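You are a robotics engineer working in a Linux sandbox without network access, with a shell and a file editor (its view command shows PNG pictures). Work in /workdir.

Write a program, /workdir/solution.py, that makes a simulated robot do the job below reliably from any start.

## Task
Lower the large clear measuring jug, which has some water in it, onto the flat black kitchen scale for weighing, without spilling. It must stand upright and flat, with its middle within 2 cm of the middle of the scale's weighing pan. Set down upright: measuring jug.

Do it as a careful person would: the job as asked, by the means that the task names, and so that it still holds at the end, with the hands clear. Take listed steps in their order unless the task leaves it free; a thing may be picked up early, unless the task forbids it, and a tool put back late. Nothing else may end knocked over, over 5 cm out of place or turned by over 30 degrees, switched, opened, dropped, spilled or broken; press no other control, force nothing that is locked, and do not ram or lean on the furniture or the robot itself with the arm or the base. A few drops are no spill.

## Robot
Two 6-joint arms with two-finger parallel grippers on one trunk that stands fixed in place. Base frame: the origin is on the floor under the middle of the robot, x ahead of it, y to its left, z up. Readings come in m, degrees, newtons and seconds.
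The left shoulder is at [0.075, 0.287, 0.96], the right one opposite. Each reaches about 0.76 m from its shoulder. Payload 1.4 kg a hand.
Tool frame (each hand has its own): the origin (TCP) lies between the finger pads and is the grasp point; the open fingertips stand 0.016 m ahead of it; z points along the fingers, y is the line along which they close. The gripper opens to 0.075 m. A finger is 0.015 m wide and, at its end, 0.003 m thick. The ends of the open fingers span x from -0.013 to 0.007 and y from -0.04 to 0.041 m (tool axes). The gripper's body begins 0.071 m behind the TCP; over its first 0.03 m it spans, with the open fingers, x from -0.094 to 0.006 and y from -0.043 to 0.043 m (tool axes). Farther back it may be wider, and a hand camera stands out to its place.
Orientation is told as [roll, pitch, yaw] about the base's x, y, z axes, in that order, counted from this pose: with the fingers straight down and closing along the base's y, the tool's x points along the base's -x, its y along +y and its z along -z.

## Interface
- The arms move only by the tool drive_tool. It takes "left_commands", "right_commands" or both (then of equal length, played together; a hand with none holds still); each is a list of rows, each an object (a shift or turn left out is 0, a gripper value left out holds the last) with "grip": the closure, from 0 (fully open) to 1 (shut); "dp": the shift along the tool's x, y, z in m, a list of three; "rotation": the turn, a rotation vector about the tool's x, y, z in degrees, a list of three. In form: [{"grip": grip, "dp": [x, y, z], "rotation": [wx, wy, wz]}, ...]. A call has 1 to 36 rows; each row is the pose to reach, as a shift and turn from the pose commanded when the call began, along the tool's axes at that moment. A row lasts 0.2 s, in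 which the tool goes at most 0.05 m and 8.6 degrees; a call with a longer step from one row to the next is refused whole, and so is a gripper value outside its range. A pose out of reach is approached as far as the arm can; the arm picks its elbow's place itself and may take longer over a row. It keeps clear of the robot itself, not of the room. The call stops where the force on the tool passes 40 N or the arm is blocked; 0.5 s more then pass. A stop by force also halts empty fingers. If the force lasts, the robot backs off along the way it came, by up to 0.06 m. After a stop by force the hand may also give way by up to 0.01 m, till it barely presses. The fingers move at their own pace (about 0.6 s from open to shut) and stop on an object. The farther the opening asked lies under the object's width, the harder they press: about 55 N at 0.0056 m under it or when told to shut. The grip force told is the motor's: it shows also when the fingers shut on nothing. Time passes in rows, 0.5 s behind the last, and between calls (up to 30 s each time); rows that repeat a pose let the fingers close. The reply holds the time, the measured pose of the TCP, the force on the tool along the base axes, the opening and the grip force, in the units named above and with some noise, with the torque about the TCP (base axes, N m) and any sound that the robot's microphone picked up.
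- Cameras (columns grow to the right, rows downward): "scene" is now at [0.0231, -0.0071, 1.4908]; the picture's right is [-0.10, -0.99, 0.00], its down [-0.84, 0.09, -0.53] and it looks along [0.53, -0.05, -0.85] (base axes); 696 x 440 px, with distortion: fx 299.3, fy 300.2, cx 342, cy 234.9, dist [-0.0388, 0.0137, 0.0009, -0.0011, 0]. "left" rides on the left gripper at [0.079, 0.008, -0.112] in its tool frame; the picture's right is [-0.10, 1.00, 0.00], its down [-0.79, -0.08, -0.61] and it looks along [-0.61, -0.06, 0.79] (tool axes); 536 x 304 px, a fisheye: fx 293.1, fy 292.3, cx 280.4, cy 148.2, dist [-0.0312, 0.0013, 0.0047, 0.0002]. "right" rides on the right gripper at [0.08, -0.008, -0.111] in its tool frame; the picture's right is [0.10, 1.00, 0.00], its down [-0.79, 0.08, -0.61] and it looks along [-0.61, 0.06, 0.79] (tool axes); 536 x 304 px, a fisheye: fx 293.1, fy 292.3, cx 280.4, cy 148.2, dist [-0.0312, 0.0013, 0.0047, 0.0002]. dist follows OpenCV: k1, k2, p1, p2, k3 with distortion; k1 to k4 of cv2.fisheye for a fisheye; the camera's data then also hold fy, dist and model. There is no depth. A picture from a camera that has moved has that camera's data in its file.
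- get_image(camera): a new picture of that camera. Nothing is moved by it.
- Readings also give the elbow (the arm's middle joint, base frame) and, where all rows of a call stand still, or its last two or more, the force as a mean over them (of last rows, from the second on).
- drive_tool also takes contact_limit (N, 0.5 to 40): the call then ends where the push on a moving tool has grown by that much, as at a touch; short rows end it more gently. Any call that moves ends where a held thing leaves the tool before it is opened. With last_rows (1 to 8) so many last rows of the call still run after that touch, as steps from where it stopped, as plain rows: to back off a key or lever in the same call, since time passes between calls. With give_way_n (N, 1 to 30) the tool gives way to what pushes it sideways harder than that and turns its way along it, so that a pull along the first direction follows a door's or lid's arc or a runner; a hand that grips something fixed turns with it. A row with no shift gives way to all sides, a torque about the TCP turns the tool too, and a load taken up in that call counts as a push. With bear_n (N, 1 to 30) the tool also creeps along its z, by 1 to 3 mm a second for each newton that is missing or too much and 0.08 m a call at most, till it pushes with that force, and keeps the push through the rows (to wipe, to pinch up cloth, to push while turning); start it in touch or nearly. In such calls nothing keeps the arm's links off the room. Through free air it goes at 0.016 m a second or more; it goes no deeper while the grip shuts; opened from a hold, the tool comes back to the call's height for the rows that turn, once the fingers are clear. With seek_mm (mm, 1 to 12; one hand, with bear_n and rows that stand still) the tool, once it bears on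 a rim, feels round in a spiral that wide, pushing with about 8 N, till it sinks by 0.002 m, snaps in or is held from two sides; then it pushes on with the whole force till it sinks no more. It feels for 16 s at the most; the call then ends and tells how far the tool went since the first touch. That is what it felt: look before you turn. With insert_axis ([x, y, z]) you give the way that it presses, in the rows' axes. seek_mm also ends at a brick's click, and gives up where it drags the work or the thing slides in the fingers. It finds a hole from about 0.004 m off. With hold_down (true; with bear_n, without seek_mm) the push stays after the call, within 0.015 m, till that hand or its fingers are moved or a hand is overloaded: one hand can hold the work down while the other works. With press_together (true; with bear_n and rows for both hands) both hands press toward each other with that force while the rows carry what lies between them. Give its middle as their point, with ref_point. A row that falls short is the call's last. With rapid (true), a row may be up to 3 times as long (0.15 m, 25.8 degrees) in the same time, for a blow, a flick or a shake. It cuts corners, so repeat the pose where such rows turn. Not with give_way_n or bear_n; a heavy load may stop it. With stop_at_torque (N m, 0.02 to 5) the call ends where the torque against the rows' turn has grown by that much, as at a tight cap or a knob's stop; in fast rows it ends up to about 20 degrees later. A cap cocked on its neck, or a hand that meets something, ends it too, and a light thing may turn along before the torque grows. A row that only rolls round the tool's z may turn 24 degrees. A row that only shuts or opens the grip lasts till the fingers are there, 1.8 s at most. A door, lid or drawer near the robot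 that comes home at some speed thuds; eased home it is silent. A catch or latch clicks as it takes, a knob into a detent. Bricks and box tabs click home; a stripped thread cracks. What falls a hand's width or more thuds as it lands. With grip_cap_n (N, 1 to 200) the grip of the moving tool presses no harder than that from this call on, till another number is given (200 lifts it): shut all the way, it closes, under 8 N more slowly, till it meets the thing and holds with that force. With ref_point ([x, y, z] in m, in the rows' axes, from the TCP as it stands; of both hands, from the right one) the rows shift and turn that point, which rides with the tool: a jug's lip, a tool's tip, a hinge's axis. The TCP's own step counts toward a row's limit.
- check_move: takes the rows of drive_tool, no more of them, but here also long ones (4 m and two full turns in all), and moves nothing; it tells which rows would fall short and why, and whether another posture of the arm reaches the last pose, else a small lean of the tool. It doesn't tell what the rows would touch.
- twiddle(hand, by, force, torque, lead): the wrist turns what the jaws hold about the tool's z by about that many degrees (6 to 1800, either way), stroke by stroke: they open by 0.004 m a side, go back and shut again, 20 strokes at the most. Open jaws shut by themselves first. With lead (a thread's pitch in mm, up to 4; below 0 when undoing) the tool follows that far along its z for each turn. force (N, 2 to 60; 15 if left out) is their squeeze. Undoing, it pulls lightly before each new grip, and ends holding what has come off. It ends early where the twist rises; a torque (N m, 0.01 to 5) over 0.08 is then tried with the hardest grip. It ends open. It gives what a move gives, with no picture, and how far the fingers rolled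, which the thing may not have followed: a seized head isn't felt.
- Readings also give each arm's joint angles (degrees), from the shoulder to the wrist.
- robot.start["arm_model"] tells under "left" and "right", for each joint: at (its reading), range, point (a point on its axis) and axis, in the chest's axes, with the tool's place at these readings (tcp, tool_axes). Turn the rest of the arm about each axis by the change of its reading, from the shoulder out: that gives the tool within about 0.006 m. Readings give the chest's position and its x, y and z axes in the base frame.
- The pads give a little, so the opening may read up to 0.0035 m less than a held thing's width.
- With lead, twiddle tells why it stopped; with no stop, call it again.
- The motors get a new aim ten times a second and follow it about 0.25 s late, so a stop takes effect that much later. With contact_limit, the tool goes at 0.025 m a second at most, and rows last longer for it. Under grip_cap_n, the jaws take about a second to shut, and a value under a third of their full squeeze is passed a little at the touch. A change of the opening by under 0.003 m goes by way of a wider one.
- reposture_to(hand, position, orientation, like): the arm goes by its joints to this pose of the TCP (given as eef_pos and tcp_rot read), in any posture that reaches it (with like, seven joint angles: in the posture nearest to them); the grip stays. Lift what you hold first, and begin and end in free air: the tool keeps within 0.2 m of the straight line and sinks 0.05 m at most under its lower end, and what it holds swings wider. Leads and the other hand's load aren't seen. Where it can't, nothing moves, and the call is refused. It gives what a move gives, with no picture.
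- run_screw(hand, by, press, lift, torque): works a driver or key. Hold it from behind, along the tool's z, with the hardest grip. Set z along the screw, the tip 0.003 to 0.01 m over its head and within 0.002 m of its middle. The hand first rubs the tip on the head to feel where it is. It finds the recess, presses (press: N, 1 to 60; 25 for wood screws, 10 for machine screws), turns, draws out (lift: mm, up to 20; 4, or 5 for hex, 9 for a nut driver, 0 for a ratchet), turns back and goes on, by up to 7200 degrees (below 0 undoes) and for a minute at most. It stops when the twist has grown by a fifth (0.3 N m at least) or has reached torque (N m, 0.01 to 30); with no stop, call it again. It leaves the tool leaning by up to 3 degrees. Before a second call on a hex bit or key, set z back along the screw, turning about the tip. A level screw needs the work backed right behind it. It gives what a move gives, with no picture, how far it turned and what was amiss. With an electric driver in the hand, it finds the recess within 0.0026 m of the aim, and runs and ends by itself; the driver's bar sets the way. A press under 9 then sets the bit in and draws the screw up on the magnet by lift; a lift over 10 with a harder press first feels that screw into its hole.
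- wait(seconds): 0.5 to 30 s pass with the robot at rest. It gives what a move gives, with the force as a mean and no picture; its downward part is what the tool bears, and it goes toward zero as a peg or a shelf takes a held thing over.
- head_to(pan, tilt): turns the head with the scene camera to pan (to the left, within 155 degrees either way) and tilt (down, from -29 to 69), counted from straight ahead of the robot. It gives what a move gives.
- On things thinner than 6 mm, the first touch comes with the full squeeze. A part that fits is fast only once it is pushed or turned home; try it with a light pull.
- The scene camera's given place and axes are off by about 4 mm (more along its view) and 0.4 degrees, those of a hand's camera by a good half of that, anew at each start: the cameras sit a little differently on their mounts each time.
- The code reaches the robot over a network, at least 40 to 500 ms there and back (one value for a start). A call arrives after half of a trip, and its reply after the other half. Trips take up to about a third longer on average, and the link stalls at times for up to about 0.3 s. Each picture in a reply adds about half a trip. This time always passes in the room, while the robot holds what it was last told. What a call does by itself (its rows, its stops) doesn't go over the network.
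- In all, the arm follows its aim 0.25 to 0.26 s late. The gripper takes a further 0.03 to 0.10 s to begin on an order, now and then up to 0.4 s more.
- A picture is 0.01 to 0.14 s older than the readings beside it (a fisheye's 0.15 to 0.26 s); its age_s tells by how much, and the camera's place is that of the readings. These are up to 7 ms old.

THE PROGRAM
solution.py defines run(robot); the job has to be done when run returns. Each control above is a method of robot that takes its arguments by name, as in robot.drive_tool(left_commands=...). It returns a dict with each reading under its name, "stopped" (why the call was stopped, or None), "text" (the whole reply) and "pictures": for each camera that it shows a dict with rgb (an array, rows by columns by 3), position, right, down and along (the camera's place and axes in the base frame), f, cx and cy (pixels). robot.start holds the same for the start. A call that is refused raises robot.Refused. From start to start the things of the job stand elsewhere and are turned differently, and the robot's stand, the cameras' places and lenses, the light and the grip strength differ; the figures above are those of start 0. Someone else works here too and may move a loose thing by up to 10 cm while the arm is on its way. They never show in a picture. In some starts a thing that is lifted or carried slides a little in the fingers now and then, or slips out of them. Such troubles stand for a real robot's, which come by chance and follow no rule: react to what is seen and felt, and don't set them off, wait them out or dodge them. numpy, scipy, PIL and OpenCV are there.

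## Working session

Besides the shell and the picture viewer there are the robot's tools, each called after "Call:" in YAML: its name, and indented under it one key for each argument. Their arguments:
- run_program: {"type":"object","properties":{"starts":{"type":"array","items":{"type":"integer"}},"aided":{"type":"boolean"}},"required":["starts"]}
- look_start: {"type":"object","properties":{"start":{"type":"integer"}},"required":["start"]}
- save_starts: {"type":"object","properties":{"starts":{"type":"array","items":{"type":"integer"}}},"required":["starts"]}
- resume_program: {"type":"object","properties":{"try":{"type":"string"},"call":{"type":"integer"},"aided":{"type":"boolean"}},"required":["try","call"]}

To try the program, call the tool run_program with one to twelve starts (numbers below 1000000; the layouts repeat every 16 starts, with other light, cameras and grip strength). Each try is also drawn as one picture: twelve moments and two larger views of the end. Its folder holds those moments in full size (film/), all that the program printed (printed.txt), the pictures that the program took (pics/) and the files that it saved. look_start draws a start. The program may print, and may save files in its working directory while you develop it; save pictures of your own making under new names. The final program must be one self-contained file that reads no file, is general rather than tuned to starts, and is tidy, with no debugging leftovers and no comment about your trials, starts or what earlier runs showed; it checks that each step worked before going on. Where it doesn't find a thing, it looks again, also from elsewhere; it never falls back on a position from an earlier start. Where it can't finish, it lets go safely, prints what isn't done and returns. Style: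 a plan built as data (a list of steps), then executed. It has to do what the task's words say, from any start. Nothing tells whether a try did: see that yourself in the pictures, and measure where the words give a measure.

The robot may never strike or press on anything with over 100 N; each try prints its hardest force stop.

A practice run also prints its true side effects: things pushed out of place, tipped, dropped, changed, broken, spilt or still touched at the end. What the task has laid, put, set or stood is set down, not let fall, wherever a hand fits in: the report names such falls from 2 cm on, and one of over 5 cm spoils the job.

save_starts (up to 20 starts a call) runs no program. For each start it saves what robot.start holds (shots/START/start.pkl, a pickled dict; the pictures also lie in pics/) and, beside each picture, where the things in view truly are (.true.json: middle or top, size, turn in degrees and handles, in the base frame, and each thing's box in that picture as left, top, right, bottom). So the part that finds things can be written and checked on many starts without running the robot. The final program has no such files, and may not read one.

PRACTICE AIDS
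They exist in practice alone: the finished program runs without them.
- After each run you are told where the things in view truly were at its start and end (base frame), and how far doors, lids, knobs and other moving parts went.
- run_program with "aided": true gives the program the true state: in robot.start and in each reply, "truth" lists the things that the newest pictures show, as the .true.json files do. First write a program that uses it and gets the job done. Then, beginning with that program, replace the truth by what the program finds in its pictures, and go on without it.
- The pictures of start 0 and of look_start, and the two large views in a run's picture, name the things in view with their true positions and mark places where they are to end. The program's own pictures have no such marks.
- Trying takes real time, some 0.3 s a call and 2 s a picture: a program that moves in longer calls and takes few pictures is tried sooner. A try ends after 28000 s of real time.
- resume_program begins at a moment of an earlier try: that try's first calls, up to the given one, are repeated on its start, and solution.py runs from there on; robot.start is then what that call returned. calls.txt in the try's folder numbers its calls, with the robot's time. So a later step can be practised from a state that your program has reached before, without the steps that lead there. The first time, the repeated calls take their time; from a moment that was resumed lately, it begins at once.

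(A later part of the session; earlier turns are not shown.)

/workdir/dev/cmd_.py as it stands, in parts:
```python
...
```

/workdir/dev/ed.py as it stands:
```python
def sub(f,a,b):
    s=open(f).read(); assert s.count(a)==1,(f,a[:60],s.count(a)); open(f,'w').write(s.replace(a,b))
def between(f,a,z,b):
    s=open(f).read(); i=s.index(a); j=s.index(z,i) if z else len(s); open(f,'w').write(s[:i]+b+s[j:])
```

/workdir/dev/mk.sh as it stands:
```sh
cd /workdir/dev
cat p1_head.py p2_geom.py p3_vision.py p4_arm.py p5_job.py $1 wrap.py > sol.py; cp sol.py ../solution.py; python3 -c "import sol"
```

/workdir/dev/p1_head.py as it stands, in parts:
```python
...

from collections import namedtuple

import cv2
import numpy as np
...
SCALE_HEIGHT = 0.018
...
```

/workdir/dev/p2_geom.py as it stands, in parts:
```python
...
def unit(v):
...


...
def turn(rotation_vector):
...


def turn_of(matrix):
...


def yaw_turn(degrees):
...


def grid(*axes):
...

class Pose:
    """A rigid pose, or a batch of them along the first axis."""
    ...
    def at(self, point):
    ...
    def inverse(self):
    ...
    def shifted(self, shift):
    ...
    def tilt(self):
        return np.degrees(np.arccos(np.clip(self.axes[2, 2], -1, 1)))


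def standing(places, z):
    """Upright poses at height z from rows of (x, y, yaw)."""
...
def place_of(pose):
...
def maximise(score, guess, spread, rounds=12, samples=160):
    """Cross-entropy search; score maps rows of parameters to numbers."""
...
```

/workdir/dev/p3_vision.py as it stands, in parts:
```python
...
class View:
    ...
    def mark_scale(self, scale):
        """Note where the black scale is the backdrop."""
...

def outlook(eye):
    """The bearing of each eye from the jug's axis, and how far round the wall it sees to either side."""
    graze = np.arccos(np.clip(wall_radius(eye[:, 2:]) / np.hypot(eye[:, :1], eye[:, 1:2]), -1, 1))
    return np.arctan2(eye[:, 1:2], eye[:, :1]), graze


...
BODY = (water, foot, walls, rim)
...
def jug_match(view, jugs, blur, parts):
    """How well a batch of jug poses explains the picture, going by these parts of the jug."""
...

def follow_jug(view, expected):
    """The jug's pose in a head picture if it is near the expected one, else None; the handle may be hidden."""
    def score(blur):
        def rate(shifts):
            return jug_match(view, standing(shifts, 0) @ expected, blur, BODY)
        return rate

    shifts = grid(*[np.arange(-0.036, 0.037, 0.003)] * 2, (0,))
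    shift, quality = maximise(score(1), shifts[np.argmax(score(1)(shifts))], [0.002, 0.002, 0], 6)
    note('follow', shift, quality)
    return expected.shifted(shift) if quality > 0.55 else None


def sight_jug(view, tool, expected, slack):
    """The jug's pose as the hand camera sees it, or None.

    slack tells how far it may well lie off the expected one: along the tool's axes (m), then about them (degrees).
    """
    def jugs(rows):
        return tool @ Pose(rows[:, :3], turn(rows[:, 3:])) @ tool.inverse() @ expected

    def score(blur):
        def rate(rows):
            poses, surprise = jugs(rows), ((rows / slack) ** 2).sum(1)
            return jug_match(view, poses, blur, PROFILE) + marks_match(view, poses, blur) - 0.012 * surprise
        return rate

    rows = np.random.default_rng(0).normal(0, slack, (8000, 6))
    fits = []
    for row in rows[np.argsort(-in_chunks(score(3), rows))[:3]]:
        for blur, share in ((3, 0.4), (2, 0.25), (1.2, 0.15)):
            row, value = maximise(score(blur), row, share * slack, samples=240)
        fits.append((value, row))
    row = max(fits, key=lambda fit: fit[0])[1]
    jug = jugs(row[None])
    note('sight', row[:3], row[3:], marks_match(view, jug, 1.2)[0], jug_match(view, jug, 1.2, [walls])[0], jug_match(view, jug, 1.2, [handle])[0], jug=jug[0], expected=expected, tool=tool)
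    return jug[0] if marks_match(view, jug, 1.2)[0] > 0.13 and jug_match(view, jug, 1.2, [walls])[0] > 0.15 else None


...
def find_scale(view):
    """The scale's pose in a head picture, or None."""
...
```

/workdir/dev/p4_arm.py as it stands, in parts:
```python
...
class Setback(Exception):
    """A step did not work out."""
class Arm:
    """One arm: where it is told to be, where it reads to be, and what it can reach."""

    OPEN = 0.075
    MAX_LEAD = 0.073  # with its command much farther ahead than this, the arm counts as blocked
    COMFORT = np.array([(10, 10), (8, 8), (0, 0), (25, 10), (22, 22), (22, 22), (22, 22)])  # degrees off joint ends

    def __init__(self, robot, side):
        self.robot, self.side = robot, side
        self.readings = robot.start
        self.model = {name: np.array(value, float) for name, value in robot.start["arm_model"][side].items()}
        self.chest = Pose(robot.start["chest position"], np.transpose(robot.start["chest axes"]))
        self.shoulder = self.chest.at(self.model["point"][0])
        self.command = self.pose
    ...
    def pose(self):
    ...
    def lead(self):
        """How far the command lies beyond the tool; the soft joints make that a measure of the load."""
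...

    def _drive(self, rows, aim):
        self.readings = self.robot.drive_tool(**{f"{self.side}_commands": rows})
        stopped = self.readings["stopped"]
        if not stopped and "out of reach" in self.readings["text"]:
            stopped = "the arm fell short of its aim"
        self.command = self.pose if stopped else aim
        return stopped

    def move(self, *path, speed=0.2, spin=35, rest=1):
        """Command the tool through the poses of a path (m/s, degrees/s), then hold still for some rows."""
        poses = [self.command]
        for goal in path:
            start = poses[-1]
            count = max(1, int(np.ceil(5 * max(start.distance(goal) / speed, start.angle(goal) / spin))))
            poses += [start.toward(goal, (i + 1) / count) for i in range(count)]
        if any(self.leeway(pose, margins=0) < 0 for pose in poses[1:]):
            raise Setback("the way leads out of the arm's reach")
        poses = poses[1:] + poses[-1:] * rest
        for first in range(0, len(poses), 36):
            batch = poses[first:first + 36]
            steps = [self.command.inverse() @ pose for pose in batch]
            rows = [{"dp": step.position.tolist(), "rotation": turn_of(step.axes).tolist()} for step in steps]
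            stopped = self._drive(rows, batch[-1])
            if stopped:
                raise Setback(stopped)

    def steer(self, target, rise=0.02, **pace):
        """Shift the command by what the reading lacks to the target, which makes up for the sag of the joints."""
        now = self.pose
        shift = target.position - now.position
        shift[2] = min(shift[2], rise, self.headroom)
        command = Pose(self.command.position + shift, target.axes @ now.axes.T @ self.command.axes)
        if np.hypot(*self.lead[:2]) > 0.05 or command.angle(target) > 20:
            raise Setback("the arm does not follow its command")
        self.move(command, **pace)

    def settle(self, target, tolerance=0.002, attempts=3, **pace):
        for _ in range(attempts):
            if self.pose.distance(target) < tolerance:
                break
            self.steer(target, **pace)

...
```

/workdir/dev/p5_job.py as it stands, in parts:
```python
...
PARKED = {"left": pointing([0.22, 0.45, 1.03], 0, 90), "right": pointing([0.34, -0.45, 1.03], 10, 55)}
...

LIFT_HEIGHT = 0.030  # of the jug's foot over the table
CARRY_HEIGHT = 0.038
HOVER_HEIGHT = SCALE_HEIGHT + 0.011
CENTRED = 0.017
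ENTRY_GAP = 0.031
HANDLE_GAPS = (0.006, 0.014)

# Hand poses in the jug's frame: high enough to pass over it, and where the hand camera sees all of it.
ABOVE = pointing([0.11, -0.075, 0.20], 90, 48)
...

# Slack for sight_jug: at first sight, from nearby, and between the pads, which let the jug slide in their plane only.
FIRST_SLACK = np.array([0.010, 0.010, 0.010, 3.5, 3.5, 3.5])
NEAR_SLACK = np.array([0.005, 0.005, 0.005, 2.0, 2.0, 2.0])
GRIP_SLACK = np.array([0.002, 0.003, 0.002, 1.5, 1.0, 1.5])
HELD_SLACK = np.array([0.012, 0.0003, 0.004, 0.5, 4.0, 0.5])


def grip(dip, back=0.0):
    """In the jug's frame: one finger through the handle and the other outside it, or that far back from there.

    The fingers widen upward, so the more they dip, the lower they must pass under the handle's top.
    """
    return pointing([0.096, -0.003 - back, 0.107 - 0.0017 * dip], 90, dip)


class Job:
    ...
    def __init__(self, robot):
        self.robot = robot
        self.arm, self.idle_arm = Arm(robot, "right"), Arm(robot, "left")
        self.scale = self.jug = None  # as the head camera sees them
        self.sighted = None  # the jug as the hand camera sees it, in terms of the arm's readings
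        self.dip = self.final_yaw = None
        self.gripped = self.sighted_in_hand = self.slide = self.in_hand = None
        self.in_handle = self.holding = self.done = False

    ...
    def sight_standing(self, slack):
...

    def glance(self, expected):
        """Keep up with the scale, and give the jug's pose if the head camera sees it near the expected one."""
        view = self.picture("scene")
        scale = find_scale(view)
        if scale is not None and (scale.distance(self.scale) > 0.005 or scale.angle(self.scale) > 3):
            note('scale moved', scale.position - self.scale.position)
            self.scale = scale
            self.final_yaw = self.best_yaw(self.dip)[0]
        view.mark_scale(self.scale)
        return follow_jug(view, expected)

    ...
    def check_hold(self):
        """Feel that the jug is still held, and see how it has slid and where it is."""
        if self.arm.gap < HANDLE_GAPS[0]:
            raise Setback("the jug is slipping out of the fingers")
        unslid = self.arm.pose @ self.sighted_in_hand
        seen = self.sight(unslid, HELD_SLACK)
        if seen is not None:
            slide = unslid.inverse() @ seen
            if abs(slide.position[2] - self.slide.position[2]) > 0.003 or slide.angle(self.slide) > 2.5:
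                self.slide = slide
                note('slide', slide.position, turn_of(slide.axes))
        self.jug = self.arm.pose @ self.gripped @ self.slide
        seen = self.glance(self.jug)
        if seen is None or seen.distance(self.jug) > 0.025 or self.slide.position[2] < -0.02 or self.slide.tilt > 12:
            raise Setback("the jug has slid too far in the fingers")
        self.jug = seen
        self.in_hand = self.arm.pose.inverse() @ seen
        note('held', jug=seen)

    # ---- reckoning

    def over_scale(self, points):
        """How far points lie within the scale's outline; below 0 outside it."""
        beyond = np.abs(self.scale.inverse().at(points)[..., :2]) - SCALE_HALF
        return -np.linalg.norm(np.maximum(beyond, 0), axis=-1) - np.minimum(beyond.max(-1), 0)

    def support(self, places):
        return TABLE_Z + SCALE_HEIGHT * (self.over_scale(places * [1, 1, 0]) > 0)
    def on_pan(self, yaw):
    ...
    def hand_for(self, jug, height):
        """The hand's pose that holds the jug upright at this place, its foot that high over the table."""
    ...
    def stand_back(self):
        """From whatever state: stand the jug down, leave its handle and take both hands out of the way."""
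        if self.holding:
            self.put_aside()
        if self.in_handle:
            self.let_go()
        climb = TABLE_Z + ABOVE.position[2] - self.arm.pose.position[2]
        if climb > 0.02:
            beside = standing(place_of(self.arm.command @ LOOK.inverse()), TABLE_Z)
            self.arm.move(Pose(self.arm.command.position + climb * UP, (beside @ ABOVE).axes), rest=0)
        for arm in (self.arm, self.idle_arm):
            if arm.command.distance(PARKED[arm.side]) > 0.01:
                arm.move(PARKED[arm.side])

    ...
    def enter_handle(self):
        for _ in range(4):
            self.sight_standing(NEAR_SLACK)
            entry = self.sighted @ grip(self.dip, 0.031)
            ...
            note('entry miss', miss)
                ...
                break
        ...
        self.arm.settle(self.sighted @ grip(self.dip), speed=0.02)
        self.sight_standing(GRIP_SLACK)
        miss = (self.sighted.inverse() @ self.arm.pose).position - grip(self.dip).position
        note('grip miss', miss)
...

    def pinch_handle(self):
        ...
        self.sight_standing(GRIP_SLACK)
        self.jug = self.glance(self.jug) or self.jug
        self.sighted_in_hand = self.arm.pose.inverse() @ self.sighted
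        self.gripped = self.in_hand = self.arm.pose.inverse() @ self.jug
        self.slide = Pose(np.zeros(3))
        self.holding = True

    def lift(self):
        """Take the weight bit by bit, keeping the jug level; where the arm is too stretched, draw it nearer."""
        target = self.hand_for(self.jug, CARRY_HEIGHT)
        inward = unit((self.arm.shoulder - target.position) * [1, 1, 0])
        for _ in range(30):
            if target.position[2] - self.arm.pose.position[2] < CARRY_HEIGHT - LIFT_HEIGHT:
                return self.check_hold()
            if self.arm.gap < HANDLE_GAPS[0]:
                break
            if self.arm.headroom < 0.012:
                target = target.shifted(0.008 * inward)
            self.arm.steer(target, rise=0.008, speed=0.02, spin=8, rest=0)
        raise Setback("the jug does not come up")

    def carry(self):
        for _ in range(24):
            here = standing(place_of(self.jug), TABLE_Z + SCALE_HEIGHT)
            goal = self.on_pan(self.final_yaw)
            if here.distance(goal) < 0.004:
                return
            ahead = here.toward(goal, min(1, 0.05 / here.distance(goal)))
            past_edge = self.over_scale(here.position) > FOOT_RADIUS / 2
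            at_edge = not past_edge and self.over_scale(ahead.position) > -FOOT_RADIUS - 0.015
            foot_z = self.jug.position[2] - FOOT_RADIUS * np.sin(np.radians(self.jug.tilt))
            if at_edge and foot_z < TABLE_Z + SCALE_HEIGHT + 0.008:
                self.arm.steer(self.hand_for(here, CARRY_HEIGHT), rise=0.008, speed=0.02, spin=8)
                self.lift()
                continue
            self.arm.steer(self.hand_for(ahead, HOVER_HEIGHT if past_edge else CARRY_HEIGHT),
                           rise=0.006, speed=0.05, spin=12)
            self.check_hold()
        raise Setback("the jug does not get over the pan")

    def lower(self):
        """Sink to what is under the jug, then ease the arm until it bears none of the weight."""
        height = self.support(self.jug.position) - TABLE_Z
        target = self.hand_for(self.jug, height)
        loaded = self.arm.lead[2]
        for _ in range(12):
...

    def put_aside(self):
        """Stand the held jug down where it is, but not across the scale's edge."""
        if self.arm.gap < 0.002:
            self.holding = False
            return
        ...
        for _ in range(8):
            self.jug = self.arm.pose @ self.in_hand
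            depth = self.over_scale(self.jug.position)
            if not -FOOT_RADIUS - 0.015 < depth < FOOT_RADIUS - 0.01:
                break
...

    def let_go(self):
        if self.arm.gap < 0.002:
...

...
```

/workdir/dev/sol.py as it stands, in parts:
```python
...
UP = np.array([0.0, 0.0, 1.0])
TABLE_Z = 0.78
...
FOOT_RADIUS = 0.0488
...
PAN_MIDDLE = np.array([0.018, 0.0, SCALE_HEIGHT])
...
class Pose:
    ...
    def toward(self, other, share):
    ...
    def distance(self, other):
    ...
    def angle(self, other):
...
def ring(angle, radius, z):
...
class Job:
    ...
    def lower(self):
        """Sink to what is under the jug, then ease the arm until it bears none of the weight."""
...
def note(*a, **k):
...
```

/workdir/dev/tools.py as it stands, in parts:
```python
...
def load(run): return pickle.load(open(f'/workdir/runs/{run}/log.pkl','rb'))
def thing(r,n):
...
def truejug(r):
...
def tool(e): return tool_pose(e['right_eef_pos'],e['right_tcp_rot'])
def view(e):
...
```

```bash
cd /workdir/dev; python3 - <<'E'
from ed import *
f='p3_vision.py'
sub(f,'def sight_jug(','''def follow_held_jug(view, expected, floor=None):
    """The held jug's pose in a head picture, tilt included, if it is near the expected one; else None.

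    One picture cannot tell lower from nearer. The jug is taken to touch the floor if a floor's height is given.
    Else most of the difference is put down to its height, as the arm bends and the jug slides downward.
    """
    ray = expected.position - view.position
    outward = unit(ray * [1, 1, 0])
    pivot = Pose(expected.at(0.05 * UP))

    def jugs(rows):
        shifts = np.outer(rows[:, 0], np.cross(UP, outward)) + np.outer(rows[:, 1], UP + 0.25 * outward)
        poses = pivot @ Pose(shifts, turn(rows[:, 2:] @ np.eye(3)[:2])) @ pivot.inverse() @ expected
        return poses if floor is None else poses.shifted(np.outer(floor - lowest_point(poses), ray / ray[2]))

    def score(rows):
        return jug_match(view, jugs(rows), 1, BODY) - 0.001 * (rows[:, 2:] ** 2).sum(1)

    rows = grid(np.arange(-0.03, 0.031, 0.003), np.arange(-0.051, 0.025, 0.003), (0,), (0,))
    row, quality = maximise(score, rows[np.argmax(score(rows))], [0.002, 0.003, 3, 3])
    note('follow held', row[:2], row[2:], quality)
    return jugs(row[None])[0] if quality > 0.65 else None


def sight_jug(''')
sub(f,'def outlook(eye):','''def lowest_point(jug):
    return jug.position[..., 2] - FOOT_RADIUS * np.sin(np.radians(jug.tilt))


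def outlook(eye):''')
sub('p2_geom.py','self.axes[2, 2]','self.axes[..., 2, 2]')
E
sh mk.sh; cat > t21.py <<'E'
from tools import *
import sys
N=[]
sol.note=lambda *a,**k:N.append(a)
I=lambda v,k=1000:' '.join(f'{x*k:4.0f}' for x in v)
m=np.array([0.0135,0,0.0722])
for run in sys.argv[1:]:
    L=load(run); S=[e for e in L if e['call']=='get_image' and 'scene' in e['pictures']]
    sc=find_scale(view(S[0])); pe=sc.at(PAN_MIDDLE)-thing(S[0],'kitchen scale pan')['top']; print(run); ih=None
    for e in S:
        if e['right_finger_gap']>0.014: ih=None; continue
        v=view(e); v.mark_scale(sc); t=truejug(e); T=tool(e)
        if ih is None: ih=T.inverse()@follow_jug(v,standing(place_of(t),TABLE_Z)); continue
        N.clear(); j=follow_held_jug(v,T@ih); tr=thing(e,'measuring jug')
        print(' ',e['n'],'z',round(1000*(tr['centre'][2]-.852)),'rigid',I((T@ih).at(m)-tr['centre']-pe),'| fit',j and I(j.at(m)-tr['centre']-pe),'tilt',j and I(turn_of(j.axes@yaw_turn(-j.yaw))[:2],10),j and '%.1f'%j.tilt,'true',tr['tilt'],'rigid %.1f'%(T@ih).tilt,'dyaw %.0f'%(tr['yaw']-(T@ih).yaw),'q%.2f'%N[0][3])
E
python3 t21.py 016_start1 016_start4 016_start10 012_start1 012_start13 012_start10
```

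```text
016_start1
  35 z 22 rigid    8    1   12 | fit    5    1   -9 tilt    8   56 5.7 true 1 rigid 2.3 dyaw 5 q1.33
  38 z 19 rigid    6    2   16 | fit    2    2   -6 tilt  -18   10 2.1 true 2 rigid 2.8 dyaw 5 q1.26
  43 z 30 rigid    7    1   16 | fit    3    1   -8 tilt  -10    4 1.1 true 2 rigid 3.0 dyaw 6 q1.31
  46 z 40 rigid    7    2   16 | fit    2    2   -6 tilt   -0   21 2.1 true 2 rigid 1.2 dyaw 6 q1.18
  49 z 28 rigid    7    3   16 | fit    2    4   -7 tilt  -17   41 4.4 true 5 rigid 2.2 dyaw 5 q1.25
  52 z 26 rigid    8    2   17 | fit    3    2   -8 tilt  -21   16 2.7 true 2 rigid 1.7 dyaw 6 q1.20
  55 z 23 rigid    8    1   19 | fit    3    3   -7 tilt  -33   20 3.8 true 2 rigid 3.1 dyaw 5 q1.02
016_start4
  79 z 28 rigid    9    3    6 | fit    5   -2   -8 tilt  -13   19 2.3 true 3 rigid 0.6 dyaw 6 q1.32
  82 z 40 rigid    8    4    6 | fit    4   -0   -6 tilt  -33   -5 3.4 true 4 rigid 1.1 dyaw 6 q1.37
  85 z 20 rigid    6    4    8 | fit    3    0   -6 tilt  -49   -3 4.9 true 4 rigid 2.3 dyaw 7 q1.14
  88 z 27 rigid    6    3   10 | fit    3    1   -6 tilt  -33  -21 4.0 true 5 rigid 5.0 dyaw 6 q1.18
  91 z 23 rigid    5    4   11 | fit    2    3   -5 tilt  -36   -8 3.7 true 4 rigid 4.1 dyaw 6 q1.09
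  94 z 23 rigid    4    4   12 | fit    2    3   -4 tilt  -33  -25 4.1 true 5 rigid 5.2 dyaw 6 q1.06
  97 z 23 rigid    4    5   11 | fit    1    3   -5 tilt  -30  -23 3.8 true 4 rigid 5.0 dyaw 6 q1.01
016_start10
  32 z 29 rigid    2    1    2 | fit    0    2   -1 tilt  -25   -3 2.6 true 1 rigid 0.1 dyaw 0 q1.16
  35 z 38 rigid    2    1    1 | fit    2    1   -1 tilt   -8    8 1.1 true 1 rigid 1.0 dyaw 0 q1.26
  38 z 35 rigid    1    0    0 | fit    1    1   -2 tilt  -12   12 1.7 true 1 rigid 0.9 dyaw -0 q1.27
  41 z 34 rigid    2   -0    1 | fit    2    1   -2 tilt  -14   16 2.1 true 1 rigid 0.4 dyaw -0 q1.33
  44 z 36 rigid    2   -1    1 | fit    2    1   -2 tilt  -10   15 1.8 true 1 rigid 0.7 dyaw 1 q1.39
  47 z 33 rigid    2   -1    2 | fit    1    1   -2 tilt  -16   16 2.3 true 1 rigid 0.5 dyaw -0 q1.34
  50 z 33 rigid    2   -2    2 | fit    1    2   -2 tilt   -0    6 0.6 true 1 rigid 0.5 dyaw 1 q1.22
  53 z 34 rigid    3   -2    3 | fit    1    4   -2 tilt    1  -11 1.2 true 2 rigid 2.2 dyaw 1 q1.26
  56 z 35 rigid    3   -2    4 | fit    2    3   -3 tilt  -21   27 3.4 true 2 rigid 2.7 dyaw 1 q1.13
  59 z 22 rigid    3   -2    5 | fit   -0    2   -3 tilt  -14   47 4.9 true 4 rigid 4.1 dyaw 0 q1.17
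  62 z 20 rigid    4   -4    5 | fit    1    3   -4 tilt  -16   27 3.2 true 1 rigid 0.9 dyaw 1 q1.14
  65 z 22 rigid    5   -5    6 | fit    2    3   -4 tilt  -19   24 3.1 true 0 rigid 0.3 dyaw 1 q1.07
012_start1
  28 z 23 rigid   -2    3    9 | fit   -4    3    3 tilt  -26    3 2.6 true 3 rigid 0.7 dyaw 3 q1.31
  32 z 25 rigid   -1    4    9 | fit   -3    5    1 tilt  -13  -12 1.8 true 3 rigid 0.2 dyaw 3 q1.09
  36 z 23 rigid   -1    3   10 | fit   -3    3    1 tilt  -25   -1 2.5 true 3 rigid 0.3 dyaw 3 q1.15
  39 z 23 rigid   -1    3   11 | fit   -3    2   -0 tilt  -36   12 3.7 true 3 rigid 0.3 dyaw 3 q0.95
  47 z 22 rigid   -2    2    8 | fit   -3    2    2 tilt  -15  -14 2.1 true 4 rigid 2.1 dyaw 3 q0.92
012_start13
  29 z 33 rigid    2   -4    2 | fit    2   -3   -0 tilt  -11   -2 1.1 true 0 rigid 0.3 dyaw 0 q0.95
  33 z 33 rigid    2   -4    2 | fit    2   -2   -1 tilt  -16    4 1.7 true 2 rigid 1.2 dyaw 0 q1.03
  37 z 34 rigid    3   -4    2 | fit    3   -1   -1 tilt   -5    6 0.8 true 1 rigid 0.5 dyaw 0 q1.27
  41 z 31 rigid    4   -5    3 | fit    3    2   -3 tilt   -9    8 1.2 true 1 rigid 0.9 dyaw 0 q1.26
  45 z 29 rigid    7   -5    5 | fit    5    2   -7 tilt  -22   48 5.3 true 2 rigid 0.4 dyaw 2 q1.10
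  51 z 19 rigid    7   -6    3 | fit    5    3   -6 tilt  -10   30 3.1 true 1 rigid 1.4 dyaw 1 q1.09
012_start10
  27 z 33 rigid    1    0    2 | fit    1    1   -0 tilt  -13   14 1.9 true 1 rigid 0.3 dyaw 0 q1.16
  31 z 35 rigid    1    0    1 | fit    1    1   -1 tilt  -15    5 1.5 true 1 rigid 1.1 dyaw -0 q1.27
  35 z 35 rigid    2   -1    2 | fit    2    2   -1 tilt  -11    9 1.4 true 1 rigid 0.4 dyaw 0 q1.36
  39 z 32 rigid    2   -2    2 | fit    2    2   -2 tilt   -7   14 1.6 true 1 rigid 0.5 dyaw 0 q1.18
  43 z 30 rigid    2   -3    4 | fit   -0    3   -2 tilt   -9   13 1.6 true 1 rigid 0.1 dyaw -0 q1.12
  46 z 27 rigid    2   -3    6 | fit    1    2   -2 tilt  -20   32 3.7 true 1 rigid 0.2 dyaw 0 q1.12
  53 z 19 rigid    2   -5    3 | fit    1    2   -2 tilt  -12   19 2.3 true 1 rigid 1.0 dyaw 0 q1.19
```

```bash
cd /workdir/dev; python3 - <<'E'
from ed import *
f='p3_vision.py'
between(f,'def follow_jug(','def sight_jug(','''def follow_jug(view, expected, aloft=False):
    """The jug's pose in a head picture if it is near the expected one, else None; the handle may be hidden.

    One picture cannot tell nearer from lower. For a jug that is held aloft, most of the difference is put down
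    to its height, as the arm bends under it and it slides downward in the fingers.
    """
    outward = unit((expected.position - view.position) * [1, 1, 0])
    ways = np.array([np.cross(UP, outward), (0.35 * outward + 0.8 * UP) if aloft else outward])

    def score(rows):
        return jug_match(view, Pose(rows @ ways, yaw_turn(np.zeros(len(rows)))) @ expected, 1, BODY)

    rows = grid(*[np.arange(-0.048, 0.049, 0.003)] * 2)
    row, quality = maximise(score, rows[np.argmax(score(rows))], [0.002, 0.002], 6)
    note('follow', row @ ways, quality)
    return expected.shifted(row @ ways) if quality > 0.55 else None


''')
between(f,'def lowest_point','def outlook','')
sub('p2_geom.py','self.axes[..., 2, 2]','self.axes[2, 2]')
sub('t21.py','j=follow_held_jug(v,T@ih)','j=follow_jug(v,T@ih,True); j2=follow_jug(v,standing(place_of(T@ih),t.position[2]))')
between('t21.py',"'tilt',j and",None,"'| known z',I(j2.at(m)-tr['centre']-pe),'tilt',tr['tilt'],'q%.2f'%N[0][2])\n")
E
sh mk.sh; python3 t21.py 016_start1 016_start4 016_start10 012_start1 012_start13
```

```text
016_start1
  35 z 22 rigid    8    1   12 | fit    0    1   -5 | known z   -3    2    0 tilt 1 q1.21
  38 z 19 rigid    6    2   16 | fit   -2    1   -2 | known z   -3    2    0 tilt 2 q1.16
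  43 z 30 rigid    7    1   16 | fit   -1    1   -3 | known z   -3    1    0 tilt 2 q1.21
  46 z 40 rigid    7    2   16 | fit   -1    2   -2 | known z   -3    2    0 tilt 2 q1.15
  49 z 28 rigid    7    3   16 | fit   -1    3   -3 | known z   -5    3    0 tilt 5 q1.21
  52 z 26 rigid    8    2   17 | fit   -1    1   -3 | known z   -4    0   -0 tilt 2 q1.07
  55 z 23 rigid    8    1   19 | fit   -2    2   -1 | known z   -3    1    0 tilt 2 q0.88
016_start4
  79 z 28 rigid    9    3    6 | fit    3   -2   -6 | known z   -3   -1    0 tilt 3 q1.24
  82 z 40 rigid    8    4    6 | fit    2   -0   -5 | known z   -3   -1    0 tilt 4 q1.25
  85 z 20 rigid    6    4    8 | fit    1   -1   -5 | known z   -3   -1   -0 tilt 4 q1.00
  88 z 27 rigid    6    3   10 | fit    1    1   -3 | known z   -2   -0    0 tilt 5 q1.00
  91 z 23 rigid    5    4   11 | fit   -0    2   -1 | known z   -2    1    0 tilt 4 q0.96
  94 z 23 rigid    4    4   12 | fit   -1    1   -3 | known z   -1   -0    0 tilt 5 q0.85
  97 z 23 rigid    4    5   11 | fit   -2    0   -4 | known z   -3   -0    0 tilt 4 q0.83
016_start10
  32 z 29 rigid    2    1    2 | fit    0    1   -0 | known z    0    1    0 tilt 1 q1.13
  35 z 38 rigid    2    1    1 | fit    1    1   -0 | known z    1    1    0 tilt 1 q1.23
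  38 z 35 rigid    1    0    0 | fit    1    1   -2 | known z   -1    1    0 tilt 1 q1.26
  41 z 34 rigid    2   -0    1 | fit    1    1   -1 | known z    0    1    0 tilt 1 q1.30
  44 z 36 rigid    2   -1    1 | fit    1    1   -2 | known z   -0    1    0 tilt 1 q1.37
  47 z 33 rigid    2   -1    2 | fit    1    1   -1 | known z   -1    1    0 tilt 1 q1.31
  50 z 33 rigid    2   -2    2 | fit    1    2   -1 | known z   -1    2    0 tilt 1 q1.20
  53 z 34 rigid    3   -2    3 | fit    0    4   -1 | known z   -0    3    0 tilt 2 q1.24
  56 z 35 rigid    3   -2    4 | fit   -0    3   -1 | known z   -1    2    0 tilt 2 q0.99
  59 z 22 rigid    3   -2    5 | fit   -1    2   -1 | known z   -3    1    0 tilt 4 q1.17
  62 z 20 rigid    4   -4    5 | fit   -0    2   -3 | known z   -2    1    0 tilt 1 q1.06
  65 z 22 rigid    5   -5    6 | fit    0    2   -1 | known z   -1    2    0 tilt 0 q1.06
012_start1
  28 z 23 rigid   -2    3    9 | fit   -5    2    3 | known z   -3    2    0 tilt 3 q1.26
  32 z 25 rigid   -1    4    9 | fit   -4    4    2 | known z   -2    4    0 tilt 3 q1.05
  36 z 23 rigid   -1    3   10 | fit   -4    1    2 | known z   -3    2    0 tilt 3 q1.06
  39 z 23 rigid   -1    3   11 | fit   -5    1    1 | known z   -4    1    0 tilt 3 q0.87
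  47 z 22 rigid   -2    2    8 | fit   -4    0    2 | known z   -1    2    0 tilt 4 q0.84
012_start13
  29 z 33 rigid    2   -4    2 | fit    2   -3   -0 | known z    2   -3    0 tilt 0 q0.93
  33 z 33 rigid    2   -4    2 | fit    2   -2   -1 | known z    1   -2    0 tilt 2 q1.03
  37 z 34 rigid    3   -4    2 | fit    2   -1   -1 | known z    1   -0    0 tilt 1 q1.27
  41 z 31 rigid    4   -5    3 | fit    2    2   -1 | known z    1    2    0 tilt 1 q1.26
  45 z 29 rigid    7   -5    5 | fit    2    2   -3 | known z   -1    1    0 tilt 2 q0.98
  51 z 19 rigid    7   -6    3 | fit    2    2   -3 | known z   -1    2    0 tilt 1 q0.98
```

```bash
cd /workdir/dev; python3 - <<'E'
from ed import *
f='p4_arm.py'
sub(f,"    MAX_LEAD = 0.073  # with its command much farther ahead than this, the arm counts as blocked\n","    MAX_LEAD = 0.060  # a call that ends with the command farther ahead of the tool may count as blocked\n")
between(f,'    def _drive(','    def move','''    def _drive(self, rows, aim):
        """Play rows that end at the aim; gives the reason if they were stopped.

        A stop moves the command to where the tool was then. A load has drawn it lower by the time it is read.
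        """
        loaded, expected = self.lead[2] > 0.03, self.pose.shifted(aim.position - self.command.position)
        self.readings = self.robot.drive_tool(**{f"{self.side}_commands": rows})
        stopped = self.readings["stopped"]
        if not stopped and "out of reach" in self.readings["text"]:
            stopped = "the arm fell short of its aim"
        if stopped:
            aim = expected if loaded and "blocked" in stopped else self.pose
        self.command = aim
        return stopped

''')
between(f,'    def steer(','    def settle','''    def steer(self, target, rise=0.02, overshoot=0.0, **pace):
        """Shift the command by what the reading lacks to the target, which makes up for the sag of the joints.

        It goes up by rise at most. To break the joints' friction, the lead may briefly overshoot by a share.
        """
        now = self.pose
        shift = target.position - now.position
        shift[2] = min(shift[2], rise, self.headroom)
        command = Pose(self.command.position + shift, target.axes @ now.axes.T @ self.command.axes)
        if np.hypot(*self.lead[:2]) > 0.05 or command.angle(target) > 20:
            raise Setback("the arm does not follow its command")
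        peak = [now.toward(command, 1 + overshoot)] * 2 if overshoot else []
        self.move(*peak, command, **pace)

''')
f='p5_job.py'
between(f,'# Slack for sight_jug','FIRST_SLACK','# Slack for sight_jug: at first sight, from nearby, and with the handle between the pads.\n')
between(f,'HELD_SLACK =','\n\ndef grip','')
sub(f,'        self.gripped = self.sighted_in_hand = self.slide = self.in_hand = None\n',"        self.gripped = self.in_hand = None  # the jug in the tool's frame: when gripped, and when last seen\n")
sub(f,'def glance(self, expected):','def glance(self, expected, aloft=False):')
sub(f,'return follow_jug(view, expected)','return follow_jug(view, expected, aloft)')
between(f,'        """Feel that the jug is still held','    # ---- reckoning','''        """Feel that the jug is still held, and see where it is."""
        if self.arm.gap < HANDLE_GAPS[0]:
            raise Setback("the jug is slipping out of the fingers")
        unslid = self.arm.pose @ self.gripped
        seen = self.glance(unslid, aloft=True)
        if seen is not None:
            self.jug, self.in_hand = seen, self.arm.pose.inverse() @ seen
            note('held', jug=seen)
        if seen is None or seen.distance(unslid) > 0.035:
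            raise Setback("the jug has slid too far in the fingers")

''')
between(f,'''        self.sight_standing(GRIP_SLACK)
        self.jug = self.glance''','    def lower','''        self.jug = self.glance(self.jug) or self.jug
        self.gripped = self.in_hand = self.arm.pose.inverse() @ self.jug
        self.holding = True

    def hoist(self):
        """Take the weight bit by bit, keeping the jug level; where the arm is too stretched, draw it nearer."""
        target = self.hand_for(self.arm.pose @ self.in_hand, CARRY_HEIGHT)
        inward = unit((self.arm.shoulder - target.position) * [1, 1, 0])
        for _ in range(24):
            if target.position[2] - self.arm.pose.position[2] < CARRY_HEIGHT - CLEAR_HEIGHT:
                return
            if self.arm.gap < HANDLE_GAPS[0]:
                break
            if self.arm.headroom < 0.003:
                target = target.shifted(0.008 * inward)
            self.arm.steer(target, rise=0.008, overshoot=0.3 if self.arm.headroom < 0.014 else 0,
                           speed=0.025, spin=8, rest=0)
        raise Setback("the jug does not come up")

    def lift(self):
        self.hoist()
        self.check_hold()

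    def carry(self):
        """Go in short stretches, looking after each, and pass the scale's edge only when high enough."""
        for _ in range(24):
            here = standing(place_of(self.jug), TABLE_Z + SCALE_HEIGHT)
            goal = self.on_pan(self.final_yaw)
            if here.distance(goal) < 0.004:
                return
            ahead = here.toward(goal, min(1, 0.05 / here.distance(goal)))
            past_edge = self.over_scale(here.position) > FOOT_RADIUS / 2
            at_edge = not past_edge and self.over_scale(ahead.position) > -FOOT_RADIUS - 0.015
            if at_edge and self.jug.position[2] < TABLE_Z + CLEAR_HEIGHT - 0.002:
                self.lift()
            else:
                self.arm.steer(self.hand_for(ahead, HOVER_HEIGHT if past_edge else CARRY_HEIGHT),
                               rise=0.006, speed=0.05, spin=12)
                self.check_hold()
        raise Setback("the jug does not get over the pan")

''')
sub(f,"LIFT_HEIGHT = 0.030  # of the jug's foot over the table\n","# Heights of the jug's foot over the table.\nCLEAR_HEIGHT = SCALE_HEIGHT + 0.012\n")
sub(f,"CARRY_HEIGHT = 0.038\n","CARRY_HEIGHT = SCALE_HEIGHT + 0.020\n")
sub(f,"HOVER_HEIGHT = SCALE_HEIGHT + 0.011\n","\n")
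sub(f,"HOVER_HEIGHT if past_edge","CLEAR_HEIGHT if past_edge")
between(f,'    def put_aside','    def let_go','''    def leave_edge(self):
        """Bring the held jug wholly over the table or wholly over the scale, whichever is nearer."""
        for _ in range(8):
            jug = self.arm.pose @ self.in_hand
            depth = self.over_scale(jug.position)
            if not -FOOT_RADIUS - 0.012 < depth < FOOT_RADIUS / 2:
                return
            ways = ring(np.arange(16) * np.pi / 8, 0.025, 0)
            way = ways[np.argmax(np.sign(depth) * self.over_scale(jug.position + ways))]
            self.hoist()
            self.arm.steer(self.hand_for(jug.shifted(way), CARRY_HEIGHT), rise=0.006, speed=0.04, spin=12)

    def put_aside(self):
        """Stand the jug down where it is, unless it has left the fingers."""
        if self.arm.gap > EMPTY_GAP:
            with suppress(Setback):
                self.leave_edge()
            self.lower()
        self.holding = False

''')
sub(f,'''        height = self.support(self.jug.position) - TABLE_Z
        target = self.hand_for(self.jug, height)
''','''        jug = self.arm.pose @ self.in_hand
        target = self.hand_for(jug, self.support(jug.position) - TABLE_Z)
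''')
sub(f,'        if self.arm.gap < 0.002:\n','        if self.arm.gap < EMPTY_GAP:\n')
sub(f,'HANDLE_GAPS = (0.006, 0.014)\n','HANDLE_GAPS = (0.006, 0.014)\nEMPTY_GAP = 0.002\n')
between(f,'        climb = TABLE_Z','        for arm in','''        homeward = self.arm.command.toward(PARKED[self.arm.side], 0.15)
        climb = TABLE_Z + ABOVE.position[2] - homeward.position[2]
        if climb > 0:
            self.arm.move(homeward.shifted(climb * UP), rest=0)
''')
sub('p1_head.py','from collections import namedtuple\n','from collections import namedtuple\nfrom contextlib import suppress\n')
E
sh mk.sh
```

```text
(no output)
```

Call:
run_program:
  starts: [4,9,1,13]
  aided: true

```text
start 4: the program ran to its end; ended at 139 s after 81 calls; force stops 0; side effects: none; picture: runs/018_start4/film.png
truly, at the start (base frame, m): measuring jug middle [0.653, -0.098, 0.852], turned -90.0 degrees; kitchen scale pan top [0.698, 0.13, 0.798], turned -90.0 degrees; kitchen scale tare button middle [0.594, 0.075, 0.799], slid to -0.0 (shut 0.0, open 0.002); kitchen scale middle [0.68, 0.13, 0.789], turned -90.0 degrees
truly, at the end (base frame, m): measuring jug middle [0.699, 0.117, 0.87], turned -74.0 degrees; kitchen scale pan top [0.698, 0.13, 0.798], turned -90.0 degrees
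truly, parts that move: kitchen scale tare button slides from 0 (shut) to 2 (open) mm: -0 at the start, -0 to -0 on the way, -0 at the end; ribbon bow turns from -9 (shut) to 60 (open) degrees: -4.5 at the start, -4.5 to -4.5 on the way, -4.5 at the end; card front turns from 0 (shut) to 172 (open) degrees: -0 at the start, -0 to -0 on the way, -0 at the end; ribbon bow turns from -4 (shut) to 60 (open) degrees: 0 at the start, 0 to 0 on the way, 0 at the end; tweezer grip turns from 0 (shut) to 4 (open) degrees: -0 at the start, -0 to -0 on the way, -0 at the end; ribbon bow turns from -9 (shut) to 60 (open) degrees: -4.5 at the start, -4.5 to -4.5 on the way, -4.5 at the end; punch lever turns from 0 (shut) to 16 (open) degrees: -0 at the start, -0 to -0 on the way, -0 at the end
Could not check that the jug stands on the middle of the pan: the jug is not on the middle of the pan
Could not bring the hand up to the handle: the way leads out of the arm's reach
Could not bring the hand up to the handle: the way leads out of the arm's reach
Could not bring the hand up to the handle: the way leads out of the arm's reach
Could not bring the hand up to the handle: the way leads out of the arm's reach
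Could not bring the hand up to the handle: the way leads out of the arm's reach
Could not bring the hand up to the handle: the way leads out of the arm's reach
Not done: the jug is not seen standing on the middle of the scale's pan.

start 9: the program ran to its end; ended at 111 s after 77 calls; force stops 0; side effects: none; picture: runs/018_start9/film.png
truly, at the start (base frame, m): measuring jug middle [0.623, -0.13, 0.852], turned -90.0 degrees; kitchen scale pan top [0.648, 0.18, 0.798], turned -90.0 degrees; kitchen scale tare button middle [0.544, 0.125, 0.799], slid to -0.0 (shut 0.0, open 0.002)
truly, at the end (base frame, m): measuring jug middle [0.659, 0.178, 0.87], turned -80.0 degrees; kitchen scale pan top [0.648, 0.18, 0.798], turned -90.0 degrees
truly, parts that move: kitchen scale tare button slides from 0 (shut) to 2 (open) mm: -0 at the start, -0 to -0 on the way, -0 at the end; card front turns from 0 (shut) to 172 (open) degrees: -0 at the start, -0 to -0 on the way, -0 at the end; ribbon bow turns from -4 (shut) to 60 (open) degrees: 0 at the start, 0 to 0 on the way, 0 at the end; ribbon bow turns from -9 (shut) to 60 (open) degrees: -4.5 at the start, -4.5 to -4.5 on the way, -4.5 at the end; tweezer grip turns from 0 (shut) to 4 (open) degrees: -0 at the start, -0 to -0 on the way, -0 at the end; punch lever turns from 0 (shut) to 16 (open) degrees: -0 at the start, -0 to -0 on the way, -0 at the end
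Could not check that the jug stands on the middle of the pan: the jug is not on the middle of the pan
Could not bring the hand up to the handle: the way leads out of the arm's reach
Could not bring the hand up to the handle: the way leads out of the arm's reach
Done: the jug stands on the middle of the scale's pan.

start 1: the program ran to its end; ended at 474 s after 359 calls; force stops 0; side effects: none; picture: runs/018_start1/film.png
truly, at the start (base frame, m): measuring jug middle [0.474, -0.085, 0.852], turned -90.0 degrees; kitchen scale pan top [0.598, 0.13, 0.798], turned -90.0 degrees; kitchen scale tare button middle [0.494, 0.075, 0.799], slid to -0.0 (shut 0.0, open 0.002); kitchen scale middle [0.58, 0.13, 0.789], turned -90.0 degrees; filming light switch middle [0.6, 0.331, 1.257], slid to -0.0 (shut 0.0, open 0.01)
truly, at the end (base frame, m): measuring jug middle [0.606, 0.12, 0.87], turned -79.0 degrees; kitchen scale pan top [0.598, 0.13, 0.798], turned -90.0 degrees
truly, parts that move: kitchen scale tare button slides from 0 (shut) to 2 (open) mm: -0 at the start, -0 to -0 on the way, -0 at the end; filming light switch slides from 0 (shut) to 10 (open) mm: -0 at the start, -0 to -0 on the way, -0 at the end; ribbon bow turns from -9 (shut) to 60 (open) degrees: -4.5 at the start, -4.5 to -4.5 on the way, -4.5 at the end; card front turns from 0 (shut) to 172 (open) degrees: -0 at the start, -0 to -0 on the way, -0 at the end; ribbon bow turns from -4 (shut) to 60 (open) degrees: 0 at the start, 0 to 0 on the way, 0 at the end; ribbon bow turns from -9 (shut) to 60 (open) degrees: -4.5 at the start, -4.5 to -4.5 on the way, -4.5 at the end; tweezer grip turns from 0 (shut) to 4 (open) degrees: -0 at the start, -0 to -0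 on the way, -0 at the end; punch lever turns from 0 (shut) to 16 (open) degrees: -0 at the start, -0 to -0 on the way, -0 at the end
Could not check that the jug stands on the middle of the pan: the jug is not on the middle of the pan
Could not check that the jug stands on the middle of the pan: the jug is not on the middle of the pan
Could not check that the jug stands on the middle of the pan: the jug is not on the middle of the pan
Could not check that the jug stands on the middle of the pan: the jug is not on the middle of the pan
Could not lift the jug: stopped in row 9 (right hand): the arm was blocked; the commanded pose is now the measured one
Could not check that the jug stands on the middle of the pan: the jug is not on the middle of the pan
Could not check that the jug stands on the middle of the pan: the jug is not on the middle of the pan
Not done: the jug is not seen standing on the middle of the scale's pan.

start 13: the program ran to its end; ended at 734 s after 539 calls; force stops 0; side effects: none; picture: runs/018_start13/film.png
truly, at the start (base frame, m): measuring jug middle [0.586, -0.301, 0.852], turned -90.0 degrees; kitchen scale pan top [0.598, 0.08, 0.798], turned -90.0 degrees; kitchen scale tare button middle [0.494, 0.025, 0.799], slid to -0.0 (shut 0.0, open 0.002); kitchen scale middle [0.58, 0.08, 0.789], turned -90.0 degrees
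truly, at the end (base frame, m): measuring jug middle [0.601, 0.077, 0.87], turned -70.0 degrees; kitchen scale pan top [0.598, 0.08, 0.798], turned -90.0 degrees
truly, parts that move: kitchen scale tare button slides from 0 (shut) to 2 (open) mm: -0 at the start, -0 to -0 on the way, -0 at the end; tweezer grip turns from 0 (shut) to 4 (open) degrees: -0 at the start, -0 to -0 on the way, -0 at the end; card front turns from 0 (shut) to 172 (open) degrees: -0 at the start, -0 to -0 on the way, -0 at the end; ribbon bow turns from -4 (shut) to 60 (open) degrees: 0 at the start, 0 to 0 on the way, 0 at the end; ribbon bow turns from -9 (shut) to 60 (open) degrees: -4.5 at the start, -4.5 to -4.5 on the way, -4.5 at the end; punch lever turns from 0 (shut) to 16 (open) degrees: -0 at the start, -0 to -0 on the way, -0 at the end; filming light switch slides from 0 (shut) to 10 (open) mm: -0 at the start, -0 to -0 on the way, -0 at the end; ribbon bow turns from -9 (shut) to 60 (open) degrees: -4.5 at the start, -4.5 to -4.5 on the way, -4.5 at the end
Could not carry the jug over the pan: the jug does not get over the pan
Could not carry the jug over the pan: the jug does not get over the pan
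Could not put a finger through the handle: the hand camera does not see the jug where it should be
Could not carry the jug over the pan: the jug does not get over the pan
Could not check that the jug stands on the middle of the pan: the jug is not on the middle of the pan
Could not carry the jug over the pan: the jug does not get over the pan
Could not carry the jug over the pan: the jug does not get over the pan
Not done: the jug is not seen standing on the middle of the scale's pan.
```

```bash
cd /workdir/dev; for s in 4 9 1 13; do echo; echo S$s; python3 tr.py 018_start$s 1 999 | grep misses | tr '\n' ' '; done; echo; python3 tr.py 018_start4 27 66 | grep -v 'follow\|sight'; echo; python3 tr.py 018_start1 48 70 | grep -v 'sight'
```

```text
S4
  # misses [0.219 0.233]   # misses 30 35   # misses 29 35   # misses 29 35   # misses 30 35   # misses 30 35   # misses 30 35   # misses 29 35 
S9
  # misses [0.296 0.31 ]   # misses 42 43   # misses 42 42   # misses 42 42   # misses 12 6 
S1
  # misses [0.237 0.249]   # misses 35 36   # misses 35 36   # misses 37 38   # misses 36 38   # misses 35 37   # misses 35 37   # misses 35 37   # misses 36 37   # misses 22 29   # misses 38 39   # misses 39 40   # misses 38 41 
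S13
  # misses [0.372 0.386]   # misses 33 31   # misses 32 33   # misses 33 33   # misses 30 29   # misses 40 41   # misses 40 41   # misses 32 34 
27 645 -182 888 d9 |off 2 -2 15 , 0 -1 0 |g 9.9 |jug 651 -103 854 -89 1 
28 645 -183 888 d9 |off 3 -1 22 , 1 -3 0 |g 9.9 |jug 650 -103 854 -89 2 
29 645 -183 889 d9 |off 5 1 29 , 2 -4 0 |g 9.9 |jug 650 -103 854 -89 2 
30 644 -183 890 d9 |off 7 2 37 , 2 -6 0 |g 9.9 |jug 649 -103 854 -89 2 
31 644 -182 890 d9 |off 10 2 44 , 3 -7 0 |g 9.9 |jug 649 -104 854 -89 2 
32 644 -183 891 d9 |off 12 3 51 , 4 -8 0 |g 9.9 |jug 649 -104 854 -89 2 
33 647 -183 895 d9 |off 12 5 55 , 4 -9 0 |g 9.9 |jug 648 -104 857 -87 2 
34 647 -182 898 d8 |off 11 5 55 , 5 -9 0 |g 9.9 |jug 650 -103 861 -87 2 
35 646 -181 902 d8 |off 11 4 55 , 5 -9 0 |g 9.9 |jug 649 -103 866 -87 2 
36 646 -181 902 d8 |off 11 3 58 , 5 -9 0 |g 9.9 |jug 648 -102 866 -86 2 
37 639 -184 908 d7 |off 11 3 53 , 5 -9 0 |g 9.9 |jug 641 -104 872 -86 1 
38 639 -184 912 d8 |off 11 4 55 , 4 -9 0 |g 9.9 |jug 641 -106 876 -87 1 
39 639 -183 915 d8 |off 11 4 56 , 5 -9 0 |g 9.9 |jug 640 -105 878 -86 2 
  # held 645 -98 802 tilt 0.3 err 5 -6 -4
  # == carry the jug over the pan
41 652 -140 921 d8 |off 13 9 53 , 5 -8 0 |g 9.9 |jug 651 -64 885 -84 2 
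  # held 656 -57 810 tilt 0.4 err 4 -6 -2
43 668 -91 927 d7 |off 12 7 53 , 6 -8 0 |g 9.9 |jug 664 -15 889 -82 2 
  # held 668 -7 813 tilt 0.6 err 5 -5 -3
45 682 -43 931 d8 |off 12 7 53 , 7 -8 0 |g 9.9 |jug 676 32 892 -80 2 
  # held 679 40 816 tilt 0.6 err 4 -5 -3
47 699 4 926 d8 |off 10 8 58 , 7 -8 0 |g 9.9 |jug 690 77 887 -78 2 
  # held 692 87 812 tilt 0.4 err 4 -3 -3
49 710 46 924 d8 |off 8 9 58 , 7 -7 0 |g 9.9 |jug 699 119 884 -76 2 
  # held 702 128 809 tilt 0.2 err 5 -5 -3
  # == lower the jug onto the pan
51 710 46 916 d8 |off 9 8 58 , 8 -8 0 |g 9.9 |jug 699 119 876 -76 2 
52 710 45 913 d8 |off 7 7 45 , 6 -6 0 |g 9.9 |jug 698 118 873 -76 3 
53 710 46 912 d8 |off 5 4 30 , 4 -4 0 |g 9.9 |jug 698 118 873 -76 2 
54 709 45 911 d8 |off 3 3 14 , 2 -2 0 |g 9.9 |jug 698 119 873 -76 2 
55 709 45 909 d8 |off 0 0 -1 , 0 0 0 |g 9.9 |jug 698 119 872 -76 2 
  # == let go of the handle
56 709 45 910 d8 |off 0 0 -2 , 0 0 0 |g 15.8 |jug 699 117 870 -74 0 
57 710 44 910 d8 |off -1 1 -2 , 0 0 0 |g 30.7 |jug 699 117 870 -74 0 
58 676 36 898 d9 |off -1 1 12 , 1 -1 0 |g 30.7 |jug 699 117 870 -74 0 
59 650 31 925 d16 |off -4 1 6 , 0 0 0 |g 30.7 |jug 699 117 870 -74 0 
  # == take the hands clear
60 605 -38 978 d22 |off -4 -3 2 , 0 0 0 |g 30.7 |jug 699 117 870 -74 0 
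61 340 -451 1030 d55 |off 0 1 0 , 0 0 0 |g 30.7 |jug 699 117 870 -74 0 
  # == check that the jug stands on the middle of the pan
  # find_jug [  0.698   0.125 -74.682] 1.11 1.33
  # misses 30 35
  # == clear the head camera's view
  # == find the scale and the jug
  # find_jug [  0.698   0.125 -74.611] 1.13 1.27
  # misses 29 35
  # == choose the grip
  # dip 16 yaw -84.61 10.0
  # == bring the hand up to the handle
66 341 -450 1030 d55 |off -1 0 0 , 0 0 0 |g 74.6 |jug 699 117 870 -74 0 
  # == clear the head camera's view
  # == find the scale and the jug

48 608 46 890 d18 |off 10 9 36 , 6 -5 0 |g 9.7 |jug 601 126 873 -82 2 
49 608 46 889 d18 |off 7 4 21 , 3 -3 0 |g 9.7 |jug 601 126 873 -82 2 
50 608 46 888 d18 |off 2 2 5 , 1 -1 0 |g 9.7 |jug 601 126 872 -82 2 
51 608 46 888 d18 |off 0 0 -3 , 0 0 0 |g 9.7 |jug 601 126 872 -82 2 
  # == let go of the handle
52 608 45 888 d18 |off 0 0 -3 , 0 0 0 |g 15.8 |jug 600 125 870 -82 0 
53 608 45 888 d18 |off 0 0 -3 , 0 0 0 |g 30.6 |jug 600 125 870 -82 0 
54 574 36 879 d19 |off 0 1 9 , 1 -1 0 |g 30.6 |jug 600 125 870 -82 0 
55 544 29 900 d27 |off 0 2 7 , 1 0 0 |g 30.6 |jug 600 125 870 -82 0 
  # == take the hands clear
56 516 -41 979 d30 |off -2 0 1 , 0 0 0 |g 30.6 |jug 600 125 870 -82 0 
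57 336 -450 1029 d55 |off 4 0 1 , 0 0 0 |g 30.6 |jug 600 125 870 -82 0 
  # == check that the jug stands on the middle of the pan
  # find_jug [  0.597   0.139 -83.554] 1.14 1.18
  # misses 35 36
  # == clear the head camera's view
  # == find the scale and the jug
  # find_jug [  0.597   0.139 -83.426] 1.14 1.15
  # misses 35 36
  # == choose the grip
  # dip 16 yaw -83.43 10.0
  # == bring the hand up to the handle
62 337 -450 1029 d55 |off 3 0 1 , 0 0 0 |g 74.9 |jug 600 125 870 -82 0 
63 533 20 1001 d48 |off 2 1 -3 , 0 0 0 |g 74.9 |jug 600 125 870 -82 0 
  # follow 0 0 0 0.99
65 534 30 940 d42 |off 0 1 6 , 0 -1 0 |g 74.9 |jug 600 125 870 -82 0 
  # scale moved 1 0 0
  # follow 0 1 0 0.84
67 533 41 893 d34 |off 0 0 0 , 0 0 0 |g 74.9 |jug 600 125 870 -82 0 
  # follow -1 1 0 0.73
70 532 39 890 d34 |off 1 1 3 , 0 0 0 |g 31.3 |jug 600 125 870 -82 0 
```

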